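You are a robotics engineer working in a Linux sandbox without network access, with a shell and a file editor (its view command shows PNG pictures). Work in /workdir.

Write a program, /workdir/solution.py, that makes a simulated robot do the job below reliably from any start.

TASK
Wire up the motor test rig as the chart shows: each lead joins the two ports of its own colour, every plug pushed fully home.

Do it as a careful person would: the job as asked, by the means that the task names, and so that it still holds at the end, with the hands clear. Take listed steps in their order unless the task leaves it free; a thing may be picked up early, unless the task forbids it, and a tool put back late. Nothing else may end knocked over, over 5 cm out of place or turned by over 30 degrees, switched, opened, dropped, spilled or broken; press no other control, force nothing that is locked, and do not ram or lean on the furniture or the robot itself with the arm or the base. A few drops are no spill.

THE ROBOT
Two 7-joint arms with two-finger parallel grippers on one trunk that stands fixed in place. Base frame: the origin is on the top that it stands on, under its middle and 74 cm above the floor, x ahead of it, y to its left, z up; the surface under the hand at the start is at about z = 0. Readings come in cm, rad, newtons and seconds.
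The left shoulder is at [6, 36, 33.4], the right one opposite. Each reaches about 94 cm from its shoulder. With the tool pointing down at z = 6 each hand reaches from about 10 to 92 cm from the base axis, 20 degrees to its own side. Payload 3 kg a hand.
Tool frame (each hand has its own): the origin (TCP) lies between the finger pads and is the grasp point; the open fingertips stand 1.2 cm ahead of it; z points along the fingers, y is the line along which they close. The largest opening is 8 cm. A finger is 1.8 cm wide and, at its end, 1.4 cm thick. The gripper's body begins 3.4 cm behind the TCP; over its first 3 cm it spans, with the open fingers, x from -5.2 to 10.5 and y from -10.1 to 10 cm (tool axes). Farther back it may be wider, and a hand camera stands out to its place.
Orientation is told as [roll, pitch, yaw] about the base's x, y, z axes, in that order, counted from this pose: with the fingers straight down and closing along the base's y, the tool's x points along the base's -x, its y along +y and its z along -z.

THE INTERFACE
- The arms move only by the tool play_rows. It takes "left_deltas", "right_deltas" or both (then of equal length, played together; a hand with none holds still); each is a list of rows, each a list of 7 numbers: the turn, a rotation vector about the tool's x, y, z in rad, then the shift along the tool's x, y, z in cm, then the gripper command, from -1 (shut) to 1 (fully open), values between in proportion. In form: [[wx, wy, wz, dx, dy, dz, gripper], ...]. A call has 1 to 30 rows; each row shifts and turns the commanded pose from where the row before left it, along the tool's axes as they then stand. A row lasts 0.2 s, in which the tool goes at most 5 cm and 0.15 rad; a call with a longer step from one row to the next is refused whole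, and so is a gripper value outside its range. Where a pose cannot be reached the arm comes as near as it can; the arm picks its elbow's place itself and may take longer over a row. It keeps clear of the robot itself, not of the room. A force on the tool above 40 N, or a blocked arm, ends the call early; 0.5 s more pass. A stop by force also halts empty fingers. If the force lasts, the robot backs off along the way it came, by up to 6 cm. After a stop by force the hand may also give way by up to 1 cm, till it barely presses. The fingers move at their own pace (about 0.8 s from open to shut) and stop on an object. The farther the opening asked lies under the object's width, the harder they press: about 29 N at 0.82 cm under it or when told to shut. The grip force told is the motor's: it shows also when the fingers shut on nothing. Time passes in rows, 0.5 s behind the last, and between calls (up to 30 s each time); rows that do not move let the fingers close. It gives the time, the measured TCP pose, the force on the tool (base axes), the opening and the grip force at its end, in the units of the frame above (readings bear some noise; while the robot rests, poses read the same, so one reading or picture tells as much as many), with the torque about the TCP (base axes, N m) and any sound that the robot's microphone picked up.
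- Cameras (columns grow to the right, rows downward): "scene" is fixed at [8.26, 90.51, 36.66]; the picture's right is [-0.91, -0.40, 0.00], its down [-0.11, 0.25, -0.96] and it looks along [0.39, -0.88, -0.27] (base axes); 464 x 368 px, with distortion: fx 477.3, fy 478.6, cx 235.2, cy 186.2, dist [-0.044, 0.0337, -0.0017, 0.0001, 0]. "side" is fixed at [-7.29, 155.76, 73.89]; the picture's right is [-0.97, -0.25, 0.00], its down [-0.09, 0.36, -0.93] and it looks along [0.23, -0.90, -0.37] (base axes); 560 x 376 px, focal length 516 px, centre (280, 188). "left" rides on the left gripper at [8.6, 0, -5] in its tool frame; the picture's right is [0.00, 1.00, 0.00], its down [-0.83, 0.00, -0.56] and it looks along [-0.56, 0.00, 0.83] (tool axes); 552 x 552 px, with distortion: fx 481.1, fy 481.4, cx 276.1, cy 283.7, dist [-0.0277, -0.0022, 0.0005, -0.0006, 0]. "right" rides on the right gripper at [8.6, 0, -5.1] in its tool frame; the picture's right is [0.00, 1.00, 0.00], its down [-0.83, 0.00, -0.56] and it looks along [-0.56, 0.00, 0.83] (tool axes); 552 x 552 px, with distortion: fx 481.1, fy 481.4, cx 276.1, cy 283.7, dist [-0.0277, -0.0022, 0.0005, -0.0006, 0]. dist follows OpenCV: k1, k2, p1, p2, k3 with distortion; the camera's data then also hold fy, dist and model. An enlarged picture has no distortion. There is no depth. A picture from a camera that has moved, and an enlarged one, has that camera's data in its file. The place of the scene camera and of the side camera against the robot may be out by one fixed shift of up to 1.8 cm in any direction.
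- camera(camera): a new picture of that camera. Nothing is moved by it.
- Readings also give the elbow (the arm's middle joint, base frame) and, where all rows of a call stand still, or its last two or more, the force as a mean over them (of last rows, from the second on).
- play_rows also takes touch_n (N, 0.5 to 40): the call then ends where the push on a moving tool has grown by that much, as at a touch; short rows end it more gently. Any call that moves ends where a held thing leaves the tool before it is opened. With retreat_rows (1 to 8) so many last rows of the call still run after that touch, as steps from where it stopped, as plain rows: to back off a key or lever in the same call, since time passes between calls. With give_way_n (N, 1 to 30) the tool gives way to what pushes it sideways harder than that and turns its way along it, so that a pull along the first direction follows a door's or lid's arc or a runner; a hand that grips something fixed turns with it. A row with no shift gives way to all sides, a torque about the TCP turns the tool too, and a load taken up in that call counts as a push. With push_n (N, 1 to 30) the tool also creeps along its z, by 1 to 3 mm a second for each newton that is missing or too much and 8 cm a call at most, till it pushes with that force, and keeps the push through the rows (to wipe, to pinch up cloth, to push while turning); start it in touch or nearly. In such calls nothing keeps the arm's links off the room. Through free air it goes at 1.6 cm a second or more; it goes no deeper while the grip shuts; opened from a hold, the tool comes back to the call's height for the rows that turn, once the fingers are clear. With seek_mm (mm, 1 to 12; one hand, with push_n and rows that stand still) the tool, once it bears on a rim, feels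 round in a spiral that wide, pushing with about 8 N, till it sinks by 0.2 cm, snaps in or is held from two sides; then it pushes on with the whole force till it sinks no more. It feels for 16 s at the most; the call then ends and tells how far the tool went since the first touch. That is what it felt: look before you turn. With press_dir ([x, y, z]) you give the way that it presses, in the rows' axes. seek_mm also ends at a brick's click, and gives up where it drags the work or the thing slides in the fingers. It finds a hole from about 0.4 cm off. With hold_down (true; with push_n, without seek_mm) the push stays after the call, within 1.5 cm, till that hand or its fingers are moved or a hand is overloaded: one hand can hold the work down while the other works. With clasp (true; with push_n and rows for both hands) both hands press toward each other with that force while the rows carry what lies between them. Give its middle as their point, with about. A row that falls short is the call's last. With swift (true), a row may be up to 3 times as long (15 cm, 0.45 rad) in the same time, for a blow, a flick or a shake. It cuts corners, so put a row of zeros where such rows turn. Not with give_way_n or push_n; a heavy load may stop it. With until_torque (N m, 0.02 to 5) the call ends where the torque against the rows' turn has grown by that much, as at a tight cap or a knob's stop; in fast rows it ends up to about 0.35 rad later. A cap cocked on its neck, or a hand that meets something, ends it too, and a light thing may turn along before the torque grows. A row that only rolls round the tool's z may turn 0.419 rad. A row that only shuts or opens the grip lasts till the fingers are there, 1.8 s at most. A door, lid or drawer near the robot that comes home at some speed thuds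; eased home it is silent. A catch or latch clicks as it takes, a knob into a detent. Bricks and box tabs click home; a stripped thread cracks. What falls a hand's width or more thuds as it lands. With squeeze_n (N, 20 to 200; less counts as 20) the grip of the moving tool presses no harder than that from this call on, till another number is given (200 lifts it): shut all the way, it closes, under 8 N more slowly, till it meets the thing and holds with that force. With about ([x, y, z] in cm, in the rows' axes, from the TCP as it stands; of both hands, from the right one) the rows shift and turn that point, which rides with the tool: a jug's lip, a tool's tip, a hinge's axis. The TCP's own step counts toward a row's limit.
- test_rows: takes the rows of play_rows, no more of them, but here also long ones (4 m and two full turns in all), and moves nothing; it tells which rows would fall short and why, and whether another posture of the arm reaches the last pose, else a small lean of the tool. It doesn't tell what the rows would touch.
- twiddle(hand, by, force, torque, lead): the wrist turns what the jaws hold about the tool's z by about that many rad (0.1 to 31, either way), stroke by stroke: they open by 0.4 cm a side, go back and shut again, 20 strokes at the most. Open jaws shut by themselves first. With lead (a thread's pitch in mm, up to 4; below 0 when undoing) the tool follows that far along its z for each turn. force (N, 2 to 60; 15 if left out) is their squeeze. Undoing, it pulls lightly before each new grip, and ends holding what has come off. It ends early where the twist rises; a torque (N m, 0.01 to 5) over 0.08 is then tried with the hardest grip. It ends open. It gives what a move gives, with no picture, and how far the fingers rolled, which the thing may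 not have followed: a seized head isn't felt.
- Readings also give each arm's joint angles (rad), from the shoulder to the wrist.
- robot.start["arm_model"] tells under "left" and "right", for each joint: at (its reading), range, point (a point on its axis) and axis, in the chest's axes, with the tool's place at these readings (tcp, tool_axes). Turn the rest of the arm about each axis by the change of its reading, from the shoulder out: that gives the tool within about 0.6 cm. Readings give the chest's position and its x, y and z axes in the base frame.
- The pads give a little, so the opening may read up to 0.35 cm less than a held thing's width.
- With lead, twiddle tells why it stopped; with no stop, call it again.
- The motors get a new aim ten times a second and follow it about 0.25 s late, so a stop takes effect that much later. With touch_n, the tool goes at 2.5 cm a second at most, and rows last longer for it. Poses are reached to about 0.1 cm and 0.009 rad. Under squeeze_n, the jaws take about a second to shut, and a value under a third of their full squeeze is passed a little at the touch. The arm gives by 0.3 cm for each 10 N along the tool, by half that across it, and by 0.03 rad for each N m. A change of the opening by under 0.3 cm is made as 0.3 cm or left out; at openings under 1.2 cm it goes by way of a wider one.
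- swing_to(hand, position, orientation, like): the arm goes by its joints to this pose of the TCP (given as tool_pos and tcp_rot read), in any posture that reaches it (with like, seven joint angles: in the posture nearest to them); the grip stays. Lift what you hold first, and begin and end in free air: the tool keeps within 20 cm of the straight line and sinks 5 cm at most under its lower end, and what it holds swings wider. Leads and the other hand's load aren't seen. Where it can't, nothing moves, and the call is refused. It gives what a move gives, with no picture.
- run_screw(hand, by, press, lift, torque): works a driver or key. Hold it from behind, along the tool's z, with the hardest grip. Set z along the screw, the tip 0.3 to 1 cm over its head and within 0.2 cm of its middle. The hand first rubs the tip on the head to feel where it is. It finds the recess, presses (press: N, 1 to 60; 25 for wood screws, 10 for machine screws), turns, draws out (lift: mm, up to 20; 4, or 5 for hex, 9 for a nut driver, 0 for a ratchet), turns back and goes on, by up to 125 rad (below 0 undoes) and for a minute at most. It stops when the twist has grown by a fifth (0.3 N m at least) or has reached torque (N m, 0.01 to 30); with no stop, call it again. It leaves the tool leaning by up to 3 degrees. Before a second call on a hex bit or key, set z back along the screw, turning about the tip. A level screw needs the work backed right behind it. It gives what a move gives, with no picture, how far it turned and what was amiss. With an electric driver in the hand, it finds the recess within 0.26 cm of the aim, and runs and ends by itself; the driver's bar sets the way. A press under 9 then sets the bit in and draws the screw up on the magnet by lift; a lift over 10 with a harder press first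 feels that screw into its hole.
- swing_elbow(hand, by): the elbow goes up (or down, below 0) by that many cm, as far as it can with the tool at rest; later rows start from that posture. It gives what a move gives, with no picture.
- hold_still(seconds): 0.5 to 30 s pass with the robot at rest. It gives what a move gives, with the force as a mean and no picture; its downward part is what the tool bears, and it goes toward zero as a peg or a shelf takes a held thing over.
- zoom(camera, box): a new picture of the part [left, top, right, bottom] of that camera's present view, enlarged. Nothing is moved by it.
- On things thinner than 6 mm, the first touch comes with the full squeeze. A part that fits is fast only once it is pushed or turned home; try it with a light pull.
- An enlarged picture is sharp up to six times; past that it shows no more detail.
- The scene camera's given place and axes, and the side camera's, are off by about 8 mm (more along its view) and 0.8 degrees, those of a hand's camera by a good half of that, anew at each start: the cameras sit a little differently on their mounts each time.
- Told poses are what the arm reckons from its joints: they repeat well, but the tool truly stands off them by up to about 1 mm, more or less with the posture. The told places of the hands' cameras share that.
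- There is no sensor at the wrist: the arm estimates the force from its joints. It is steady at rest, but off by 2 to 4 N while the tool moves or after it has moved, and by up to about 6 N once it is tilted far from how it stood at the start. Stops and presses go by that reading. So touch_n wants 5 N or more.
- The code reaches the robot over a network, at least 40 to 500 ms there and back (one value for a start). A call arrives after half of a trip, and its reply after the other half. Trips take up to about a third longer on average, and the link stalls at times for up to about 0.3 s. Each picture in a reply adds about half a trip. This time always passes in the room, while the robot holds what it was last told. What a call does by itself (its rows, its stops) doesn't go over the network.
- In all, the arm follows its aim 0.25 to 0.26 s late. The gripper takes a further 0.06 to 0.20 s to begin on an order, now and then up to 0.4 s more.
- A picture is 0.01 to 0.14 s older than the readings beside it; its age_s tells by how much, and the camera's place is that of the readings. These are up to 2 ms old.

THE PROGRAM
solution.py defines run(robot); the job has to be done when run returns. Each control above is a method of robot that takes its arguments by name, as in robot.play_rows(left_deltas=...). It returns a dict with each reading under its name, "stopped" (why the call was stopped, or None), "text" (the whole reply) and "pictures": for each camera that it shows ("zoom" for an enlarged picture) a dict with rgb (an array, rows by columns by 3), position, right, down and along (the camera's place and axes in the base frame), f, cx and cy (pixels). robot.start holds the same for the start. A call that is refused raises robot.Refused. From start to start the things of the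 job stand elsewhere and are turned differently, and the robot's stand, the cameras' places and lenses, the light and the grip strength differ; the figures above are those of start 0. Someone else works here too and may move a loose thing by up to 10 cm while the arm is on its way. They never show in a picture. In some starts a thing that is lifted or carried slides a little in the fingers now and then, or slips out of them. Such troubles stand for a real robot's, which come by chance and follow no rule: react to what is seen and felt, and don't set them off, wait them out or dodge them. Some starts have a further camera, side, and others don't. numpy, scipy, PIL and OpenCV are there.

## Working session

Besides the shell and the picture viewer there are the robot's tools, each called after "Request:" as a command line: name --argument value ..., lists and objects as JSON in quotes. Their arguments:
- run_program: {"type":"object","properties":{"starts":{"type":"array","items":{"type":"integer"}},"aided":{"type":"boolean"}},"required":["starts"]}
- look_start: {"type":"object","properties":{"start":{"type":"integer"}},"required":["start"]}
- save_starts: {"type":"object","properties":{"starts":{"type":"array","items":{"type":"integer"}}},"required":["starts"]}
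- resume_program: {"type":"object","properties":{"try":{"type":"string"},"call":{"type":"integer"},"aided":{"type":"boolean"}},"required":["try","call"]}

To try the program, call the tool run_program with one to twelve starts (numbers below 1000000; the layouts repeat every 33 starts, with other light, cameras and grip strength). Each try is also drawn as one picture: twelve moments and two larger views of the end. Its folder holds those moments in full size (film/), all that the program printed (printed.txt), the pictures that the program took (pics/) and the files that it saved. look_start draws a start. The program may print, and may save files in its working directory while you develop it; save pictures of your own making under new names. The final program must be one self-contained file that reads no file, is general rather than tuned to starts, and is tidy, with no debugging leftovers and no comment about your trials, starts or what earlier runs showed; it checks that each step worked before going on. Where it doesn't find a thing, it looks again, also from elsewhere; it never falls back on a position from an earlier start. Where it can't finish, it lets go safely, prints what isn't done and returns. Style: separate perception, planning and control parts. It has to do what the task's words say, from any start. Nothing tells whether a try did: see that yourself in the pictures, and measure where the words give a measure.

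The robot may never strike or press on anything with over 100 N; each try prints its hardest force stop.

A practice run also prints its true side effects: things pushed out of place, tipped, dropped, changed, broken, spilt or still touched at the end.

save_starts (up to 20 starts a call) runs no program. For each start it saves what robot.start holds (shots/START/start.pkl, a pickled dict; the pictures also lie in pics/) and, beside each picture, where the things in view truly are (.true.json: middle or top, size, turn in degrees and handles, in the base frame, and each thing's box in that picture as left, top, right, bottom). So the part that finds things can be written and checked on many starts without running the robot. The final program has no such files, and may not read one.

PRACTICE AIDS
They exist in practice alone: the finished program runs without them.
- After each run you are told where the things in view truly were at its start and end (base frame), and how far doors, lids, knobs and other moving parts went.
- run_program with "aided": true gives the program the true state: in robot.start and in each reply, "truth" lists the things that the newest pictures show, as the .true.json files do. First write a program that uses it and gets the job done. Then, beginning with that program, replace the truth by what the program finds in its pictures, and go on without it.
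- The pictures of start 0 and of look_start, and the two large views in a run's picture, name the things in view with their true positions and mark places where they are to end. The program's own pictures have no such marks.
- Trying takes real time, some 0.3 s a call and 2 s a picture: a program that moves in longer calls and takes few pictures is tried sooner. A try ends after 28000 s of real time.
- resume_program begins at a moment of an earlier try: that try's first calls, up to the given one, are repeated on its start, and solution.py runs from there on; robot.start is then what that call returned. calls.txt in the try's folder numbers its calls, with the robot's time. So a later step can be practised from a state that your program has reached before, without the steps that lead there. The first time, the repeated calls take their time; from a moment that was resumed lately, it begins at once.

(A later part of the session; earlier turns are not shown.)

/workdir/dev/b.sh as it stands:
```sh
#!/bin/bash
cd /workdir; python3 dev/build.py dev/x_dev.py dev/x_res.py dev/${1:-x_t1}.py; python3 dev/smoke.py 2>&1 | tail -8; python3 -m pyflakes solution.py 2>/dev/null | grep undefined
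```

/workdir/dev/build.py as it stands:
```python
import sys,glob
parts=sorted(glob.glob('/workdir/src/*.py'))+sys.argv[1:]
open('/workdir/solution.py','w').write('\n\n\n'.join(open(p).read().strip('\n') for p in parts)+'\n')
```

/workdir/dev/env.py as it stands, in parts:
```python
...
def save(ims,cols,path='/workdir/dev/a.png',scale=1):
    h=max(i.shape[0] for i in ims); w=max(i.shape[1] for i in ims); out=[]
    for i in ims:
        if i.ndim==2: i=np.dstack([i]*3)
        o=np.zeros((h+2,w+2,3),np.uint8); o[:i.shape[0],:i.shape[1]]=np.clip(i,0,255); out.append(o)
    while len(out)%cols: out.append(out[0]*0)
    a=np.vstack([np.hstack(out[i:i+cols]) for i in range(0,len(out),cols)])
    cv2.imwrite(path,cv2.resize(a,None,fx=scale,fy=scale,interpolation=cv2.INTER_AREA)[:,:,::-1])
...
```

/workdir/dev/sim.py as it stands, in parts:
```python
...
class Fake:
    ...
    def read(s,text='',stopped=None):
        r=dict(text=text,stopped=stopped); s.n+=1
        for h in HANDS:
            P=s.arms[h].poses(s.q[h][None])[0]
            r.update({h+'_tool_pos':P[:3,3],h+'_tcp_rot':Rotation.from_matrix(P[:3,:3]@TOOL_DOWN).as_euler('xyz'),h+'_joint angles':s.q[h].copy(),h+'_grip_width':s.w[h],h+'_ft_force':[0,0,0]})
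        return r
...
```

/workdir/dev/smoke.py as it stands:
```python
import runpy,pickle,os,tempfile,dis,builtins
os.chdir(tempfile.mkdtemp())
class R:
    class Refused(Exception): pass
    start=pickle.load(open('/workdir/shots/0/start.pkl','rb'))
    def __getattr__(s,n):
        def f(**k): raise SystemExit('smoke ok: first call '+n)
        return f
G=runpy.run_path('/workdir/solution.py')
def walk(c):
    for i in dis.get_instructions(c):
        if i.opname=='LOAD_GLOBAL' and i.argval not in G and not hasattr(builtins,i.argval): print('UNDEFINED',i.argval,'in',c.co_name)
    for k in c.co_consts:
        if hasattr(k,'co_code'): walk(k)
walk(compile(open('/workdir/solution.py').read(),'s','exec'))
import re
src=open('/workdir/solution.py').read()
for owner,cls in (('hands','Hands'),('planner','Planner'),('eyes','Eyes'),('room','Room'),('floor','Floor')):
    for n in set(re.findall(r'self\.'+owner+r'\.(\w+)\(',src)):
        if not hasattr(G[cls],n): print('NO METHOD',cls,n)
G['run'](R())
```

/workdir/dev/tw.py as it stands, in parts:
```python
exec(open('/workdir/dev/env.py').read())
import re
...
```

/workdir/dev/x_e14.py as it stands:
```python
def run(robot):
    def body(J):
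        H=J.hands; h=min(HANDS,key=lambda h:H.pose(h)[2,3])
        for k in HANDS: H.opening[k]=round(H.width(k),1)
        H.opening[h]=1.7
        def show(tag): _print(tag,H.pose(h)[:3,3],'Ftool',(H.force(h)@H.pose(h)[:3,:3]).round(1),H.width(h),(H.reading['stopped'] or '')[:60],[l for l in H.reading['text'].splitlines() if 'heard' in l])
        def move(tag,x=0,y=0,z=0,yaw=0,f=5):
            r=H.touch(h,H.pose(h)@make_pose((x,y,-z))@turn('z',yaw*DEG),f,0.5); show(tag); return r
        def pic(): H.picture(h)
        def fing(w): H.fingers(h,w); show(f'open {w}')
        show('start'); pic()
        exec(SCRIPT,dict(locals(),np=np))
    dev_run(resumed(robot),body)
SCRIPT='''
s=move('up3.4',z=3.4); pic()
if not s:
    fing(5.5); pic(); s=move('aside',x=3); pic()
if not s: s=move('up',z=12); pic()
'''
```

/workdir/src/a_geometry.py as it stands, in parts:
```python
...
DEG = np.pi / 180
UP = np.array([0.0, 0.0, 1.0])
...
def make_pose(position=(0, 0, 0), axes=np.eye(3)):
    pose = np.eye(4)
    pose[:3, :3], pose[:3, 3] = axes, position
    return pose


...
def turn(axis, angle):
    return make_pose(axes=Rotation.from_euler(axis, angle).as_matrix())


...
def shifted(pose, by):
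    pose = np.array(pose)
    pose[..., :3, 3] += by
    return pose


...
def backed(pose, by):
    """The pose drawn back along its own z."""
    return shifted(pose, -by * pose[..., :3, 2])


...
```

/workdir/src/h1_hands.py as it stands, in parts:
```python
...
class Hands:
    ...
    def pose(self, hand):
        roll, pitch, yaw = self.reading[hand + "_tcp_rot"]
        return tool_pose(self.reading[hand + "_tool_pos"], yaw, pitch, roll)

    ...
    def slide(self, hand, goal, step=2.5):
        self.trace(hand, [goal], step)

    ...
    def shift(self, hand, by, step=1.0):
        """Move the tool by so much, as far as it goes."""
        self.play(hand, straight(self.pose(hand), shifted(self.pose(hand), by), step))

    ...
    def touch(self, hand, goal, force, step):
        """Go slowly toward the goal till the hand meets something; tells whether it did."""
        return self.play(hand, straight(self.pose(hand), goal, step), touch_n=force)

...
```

Request:
resume_program --try "085_start104" --call 779

```text
start 104: the program ran to its end; ended at 1398 s after 11 calls; force stops 1, the hardest at 40 N; side effects: red lead is still touched; orange lead is still touched; picture: runs/086_start104/film.png
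truly, at the start (base frame, cm): red lead middle [40.8, 29.5, 0.3]; red plug middle [40.0, 21.6, 0.6], turned -167.0 degrees; red plug middle [44.4, 22.4, 0.6], turned -167.0 degrees; black lead middle [33.8, 30.1, 0.3]; black plug middle [31.2, 22.5, 0.6], turned 179.0 degrees; black plug middle [35.6, 22.3, 0.6], turned 180.0 degrees; blue lead middle [43.0, -29.9, 0.3]; blue plug middle [39.7, -22.6, 0.6], turned -169.0 degrees; blue plug middle [44.0, -22.0, 0.6], turned -170.0 degrees; yellow lead middle [22.6, -19.9, 0.3]; yellow plug middle [18.4, -12.9, 0.6], turned -174.0 degrees; yellow plug middle [22.8, -12.9, 0.6], turned -177.0 degrees; orange lead middle [20.5, -32.0, 0.3]; orange plug middle [20.1, -24.1, 0.6], turned 170.0 degrees; orange plug middle [24.4, -25.1, 0.6], turned -178.0 degrees; white lead middle [24.6, 18.2, 0.3]
truly, at the end (base frame, cm): red lead middle [32.4, 1.8, 8.9]; red plug middle [29.2, 7.9, 4.0], turned -74.0 degrees; red plug middle [36.2, 1.9, 3.7], turned 75.0 degrees; black lead middle [33.8, 30.1, 0.3]; black plug middle [31.2, 22.5, 0.6], turned 179.0 degrees; black plug middle [35.6, 22.3, 0.6], turned 180.0 degrees; blue lead middle [43.7, -6.5, 9.1]; blue plug middle [40.5, -10.6, 3.7], turned -91.0 degrees; blue plug middle [40.5, -4.7, 3.7], turned 142.0 degrees; yellow lead middle [38.6, -4.8, 6.0]; yellow plug middle [37.7, -10.6, 3.7], turned 2.0 degrees; yellow plug middle [37.7, -4.7, 3.7], turned 135.0 degrees; orange lead middle [36.8, -6.3, 9.2]; orange plug middle [34.9, -10.6, 3.7], turned 0.0 degrees; orange plug middle [34.9, -4.7, 3.7], turned 162.0 degrees; white lead middle [29.4, 0.4, 9.4]
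start [36.12  1.79  5.49] Ftool [ 0.1  0.3 -0.3] 1.54  []
up3.4 [36.04  1.56  8.65] Ftool [1.1 1.  0.7] 1.54  []
open 5.5 [36.06  1.56  8.64] Ftool [1.2 0.4 0.5] 5.53  []
aside [35.33 -1.29  8.64] Ftool [-2.4  1.6  0.2] 5.55  []
up [35.2  -1.26 11.92] Ftool [-2.6  1.5  2.7] 5.55 stopped in row 9 (right hand): the force on the tool changed []
```

```bash
cd /workdir && cat > dev/pp.py <<'EOF'
exec(open('/workdir/dev/env.py').read())
ims=[]
for a in sys.argv[1:]:
    for p in sorted(glob.glob(f'/workdir/runs/{a}*/pics/*.png')):
        n=p.split('/')[-1][:-4]
        if int(n.split('_')[0])>2: im=cv2.resize(cv2.imread(p)[:,:,::-1],(460,460),interpolation=cv2.INTER_AREA); cv2.putText(im,a[:3]+' '+n,(5,22),0,.7,(0,255,0),2); ims.append(im)
save(ims[-9:],3)
EOF
ls runs/086_start104/pics | grep png; python3 dev/pp.py 086; cat runs/086_start104/log.txt | cut -c1-220
```

```text
843_left.png
844_right.png
845_right.png
847_right.png
849_right.png
851_right.png
853_right.png
   #1 camera {'camera': 'right'}
   #2 t1390 play r [36.04  1.56  8.65] [-1 -2 75] w 1.54 F [-1. -1. -1.] {'touch_n': 5}  
   #3 camera {'camera': 'right'}
   #4 t1392 play r [36.06  1.56  8.64] [-1 -2 75] w 5.53 F [-1. -1. -0.]   
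   #5 camera {'camera': 'right'}
   #6 t1394 play r [35.33 -1.29  8.64] [-1 -2 75] w 5.55 F [-1.  3. -0.] {'touch_n': 5}  
   #7 camera {'camera': 'right'}
   #8 t1397 play r [35.2  -1.26 11.92] [-1 -2 75] w 5.55 F [-1.  3. -3.] {'touch_n': 5} the force on the tool changed by as much as was asked 
   #9 camera {'camera': 'right'}
```

View /workdir/dev/a.png

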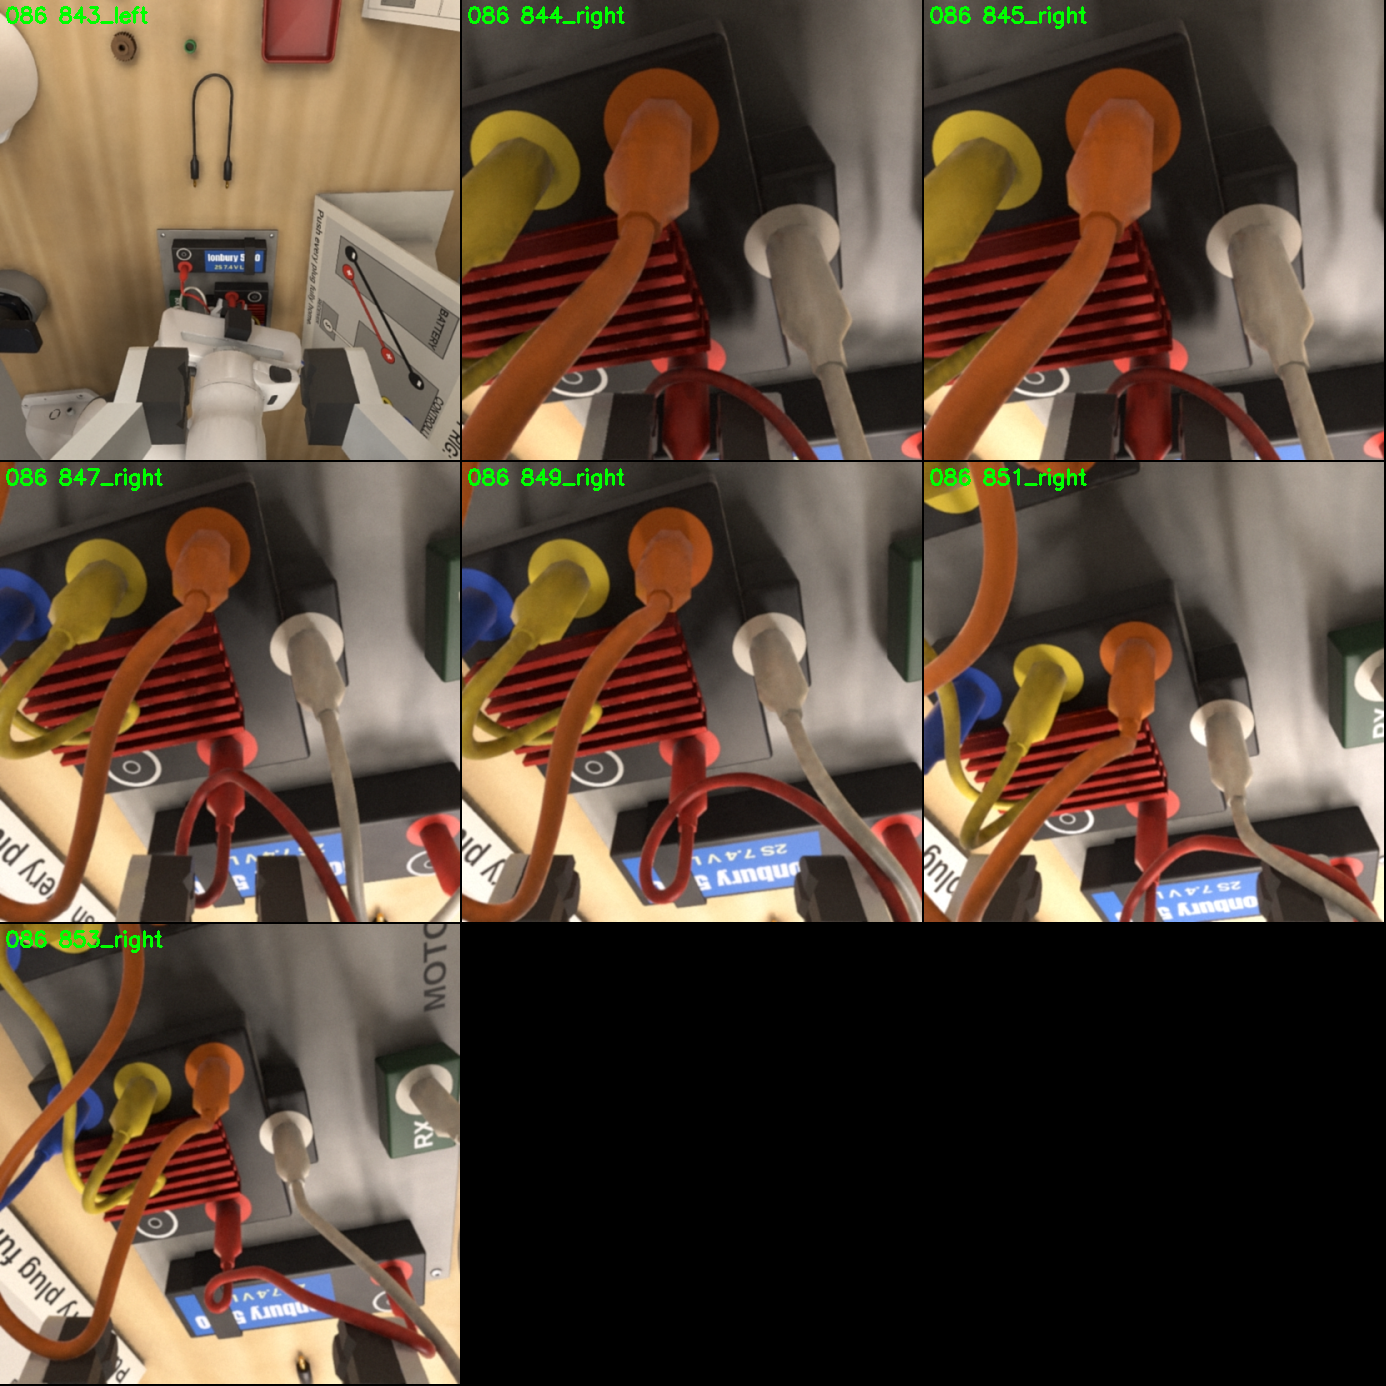

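```bash
cd /workdir && python3 - <<'EOF'
s=open('/workdir/dev/x_e14.py').read()
s=s[:s.index("SCRIPT='''")]+"""SCRIPT='''
base=H.pose(h); base=shifted(base,max(8.65-base[2,3],0)*UP) if base[2,3]>4 else backed(base,2.2)
def to(tag,p,f=5):
    r=H.touch(h,p,f,0.5); show(tag); return r
s=to('rise',base)
if s: pic(); H.shift(h,-1*UP); base=H.pose(h); show('down')
for w,x,y,yaw in WAYS:
    fing(w); c=base@make_pose((x,y,0))@turn('z',yaw*DEG)
    s=(x or y or yaw) and to(f'aside {x,y,yaw}',c)
    if not s:
        s=to('up',backed(c,12)); pic()
        if not s: break
        H.slide(h,c,1.0)
    H.slide(h,base,1.0)
'''
WAYS=[(5.5,3,0,0),(1.7,0,0,0),(5.5,-3,0,0),(3.5,0,3,0),(3.5,0,-3,0),(3.5,0,0,80),(3.5,0,0,-80)]
"""
s=s.replace("dict(locals(),np=np)","dict(globals(),**locals())")
open('/workdir/dev/x_e14.py','w').write(s)
EOF
bash dev/b.sh x_e14
```

```text
smoke ok: first call camera
```

Request:
resume_program --try "085_start104" --call 779

```text
start 104: the program ran to its end; ended at 1405 s after 12 calls; force stops 0; side effects: none; picture: runs/087_start104/film.png
truly, at the start (base frame, cm): red lead middle [40.8, 29.5, 0.3]; red plug middle [40.0, 21.6, 0.6], turned -167.0 degrees; red plug middle [44.4, 22.4, 0.6], turned -167.0 degrees; black lead middle [33.8, 30.1, 0.3]; black plug middle [31.2, 22.5, 0.6], turned 179.0 degrees; black plug middle [35.6, 22.3, 0.6], turned 180.0 degrees; blue lead middle [43.0, -29.9, 0.3]; blue plug middle [39.7, -22.6, 0.6], turned -169.0 degrees; blue plug middle [44.0, -22.0, 0.6], turned -170.0 degrees; yellow lead middle [22.6, -19.9, 0.3]; yellow plug middle [18.4, -12.9, 0.6], turned -174.0 degrees; yellow plug middle [22.8, -12.9, 0.6], turned -177.0 degrees; orange lead middle [20.5, -32.0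, 0.3]; orange plug middle [20.1, -24.1, 0.6], turned 170.0 degrees; orange plug middle [24.4, -25.1, 0.6], turned -178.0 degrees; white lead middle [24.6, 18.2, 0.3]
truly, at the end (base frame, cm): red lead middle [33.6, 2.7, 7.1]; red plug middle [29.2, 8.1, 4.0], turned -75.0 degrees; red plug middle [36.2, 1.9, 3.7], turned 75.0 degrees; black lead middle [33.8, 30.1, 0.3]; black plug middle [31.2, 22.5, 0.6], turned 179.0 degrees; black plug middle [35.6, 22.3, 0.6], turned 180.0 degrees; blue lead middle [43.7, -6.5, 9.1]; blue plug middle [40.5, -10.6, 3.7], turned -91.0 degrees; blue plug middle [40.5, -4.7, 3.7], turned 142.0 degrees; yellow lead middle [38.5, -4.8, 6.0]; yellow plug middle [37.7, -10.6, 3.7], turned 2.0 degrees; yellow plug middle [37.7, -4.7, 3.7], turned 135.0 degrees; orange lead middle [37.0, -5.6, 8.3]; orange plug middle [34.9, -10.6, 3.7], turned 0.0 degrees; orange plug middle [34.9, -4.7, 3.7], turned 162.0 degrees; white lead middle [29.8, 1.5, 6.9]
start [36.12  1.79  5.49] Ftool [ 0.1  0.3 -0.3] 1.54  []
rise [36.06  1.61  7.54] Ftool [0.8 0.8 0.2] 1.52 stopped in row 7 (right hand): the force on the tool changed []
down [36.05  1.67  6.47] Ftool [-0.1  0.7  0.6] 1.52  []
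open 5.5 [36.06  1.67  6.48] Ftool [-0.1  0.   0.6] 5.51  []
aside (3, 0, 0) [35.31 -0.98  6.53] Ftool [-3.   1.4 -0.2] 5.53 stopped in row 7 (right hand): the force on the tool changed []
open 1.7 [36.14  1.65  6.33] Ftool [1.  0.3 0.1] 1.73  []
up [35.95  1.29 18.66] Ftool [0.2 0.5 0.7] 1.71  []
```

Request:
resume_program --try "084_start91" --call 709

```text
start 91: the program ran to its end; ended at 1265 s after 12 calls; force stops 0; side effects: none; picture: runs/088_start91/film.png
truly, at the start (base frame, cm): red lead middle [41.6, 27.8, 0.3]; red plug middle [40.6, 19.9, 0.6], turned -169.0 degrees; red plug middle [45.0, 20.6, 0.6], turned -169.0 degrees; black lead middle [34.3, 28.4, 0.3]; black plug middle [31.2, 21.1, 0.6], turned 174.0 degrees; black plug middle [35.6, 20.5, 0.6], turned 175.0 degrees; blue lead middle [44.3, -34.4, 0.3]; blue plug middle [39.5, -28.0, 0.6], turned -157.0 degrees; blue plug middle [43.7, -26.5, 0.6], turned -158.0 degrees; yellow lead middle [33.1, -30.1, 0.3]; yellow plug middle [30.2, -22.7, 0.6], turned -173.0 degrees; yellow plug middle [34.6, -22.3, 0.6], turned -173.0 degrees; orange lead middle [20.2, -23.2, 0.3]; orange plug middle [19.9, -15.2, 0.6], turned 168.0 degrees; orange plug middle [24.2, -16.2, 0.6], turned 168.0 degrees; white lead middle [15.9, 19.5, 0.3]
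truly, at the end (base frame, cm): red lead middle [32.0, 1.8, 7.6]; red plug middle [29.2, 8.1, 4.0], turned -165.0 degrees; red plug middle [36.2, 1.9, 3.7], turned -103.0 degrees; black lead middle [34.3, 28.4, 0.3]; black plug middle [31.2, 21.1, 0.6], turned 174.0 degrees; black plug middle [35.6, 20.5, 0.6], turned 175.0 degrees; blue lead middle [44.0, -7.0, 7.9]; blue plug middle [40.5, -10.6, 3.7], turned -90.0 degrees; blue plug middle [40.5, -4.7, 3.7], turned 74.0 degrees; yellow lead middle [40.2, -7.4, 9.7]; yellow plug middle [37.7, -10.6, 3.7], turned -1.0 degrees; yellow plug middle [37.7, -4.7, 3.7], turned 90.0 degrees; orange lead middle [34.8, -6.1, 5.6]; orange plug middle [34.9, -10.6, 3.7], turned 42.0 degrees; orange plug middle [34.9, -4.7, 3.7], turned 90.0 degrees; white lead middle [30.5, 1.1, 7.3]
start [36.13  1.65  5.31] Ftool [-3.4 -0.5  0.7] 1.74  []
rise [36.06  1.54  7.31] Ftool [-1.6 -0.7  1. ] 1.74 stopped in row 7 (right hand): the force on the tool changed []
down [36.11  1.51  6.27] Ftool [-0.3 -1.1 -1.3] 1.76  []
open 5.5 [36.09  1.51  6.27] Ftool [-0.8 -0.3 -0.3] 5.55  []
aside (3, 0, 0) [36.08 -0.18  6.24] Ftool [-2.5 -0.1 -0.2] 5.55 stopped in row 6 (right hand): the force on the tool changed []
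open 1.7 [36.1   1.47  6.24] Ftool [-1.8 -0.8 -0. ] 1.76  []
up [36.03  0.95 18.23] Ftool [-1.   1.1  2. ] 1.76  []
```

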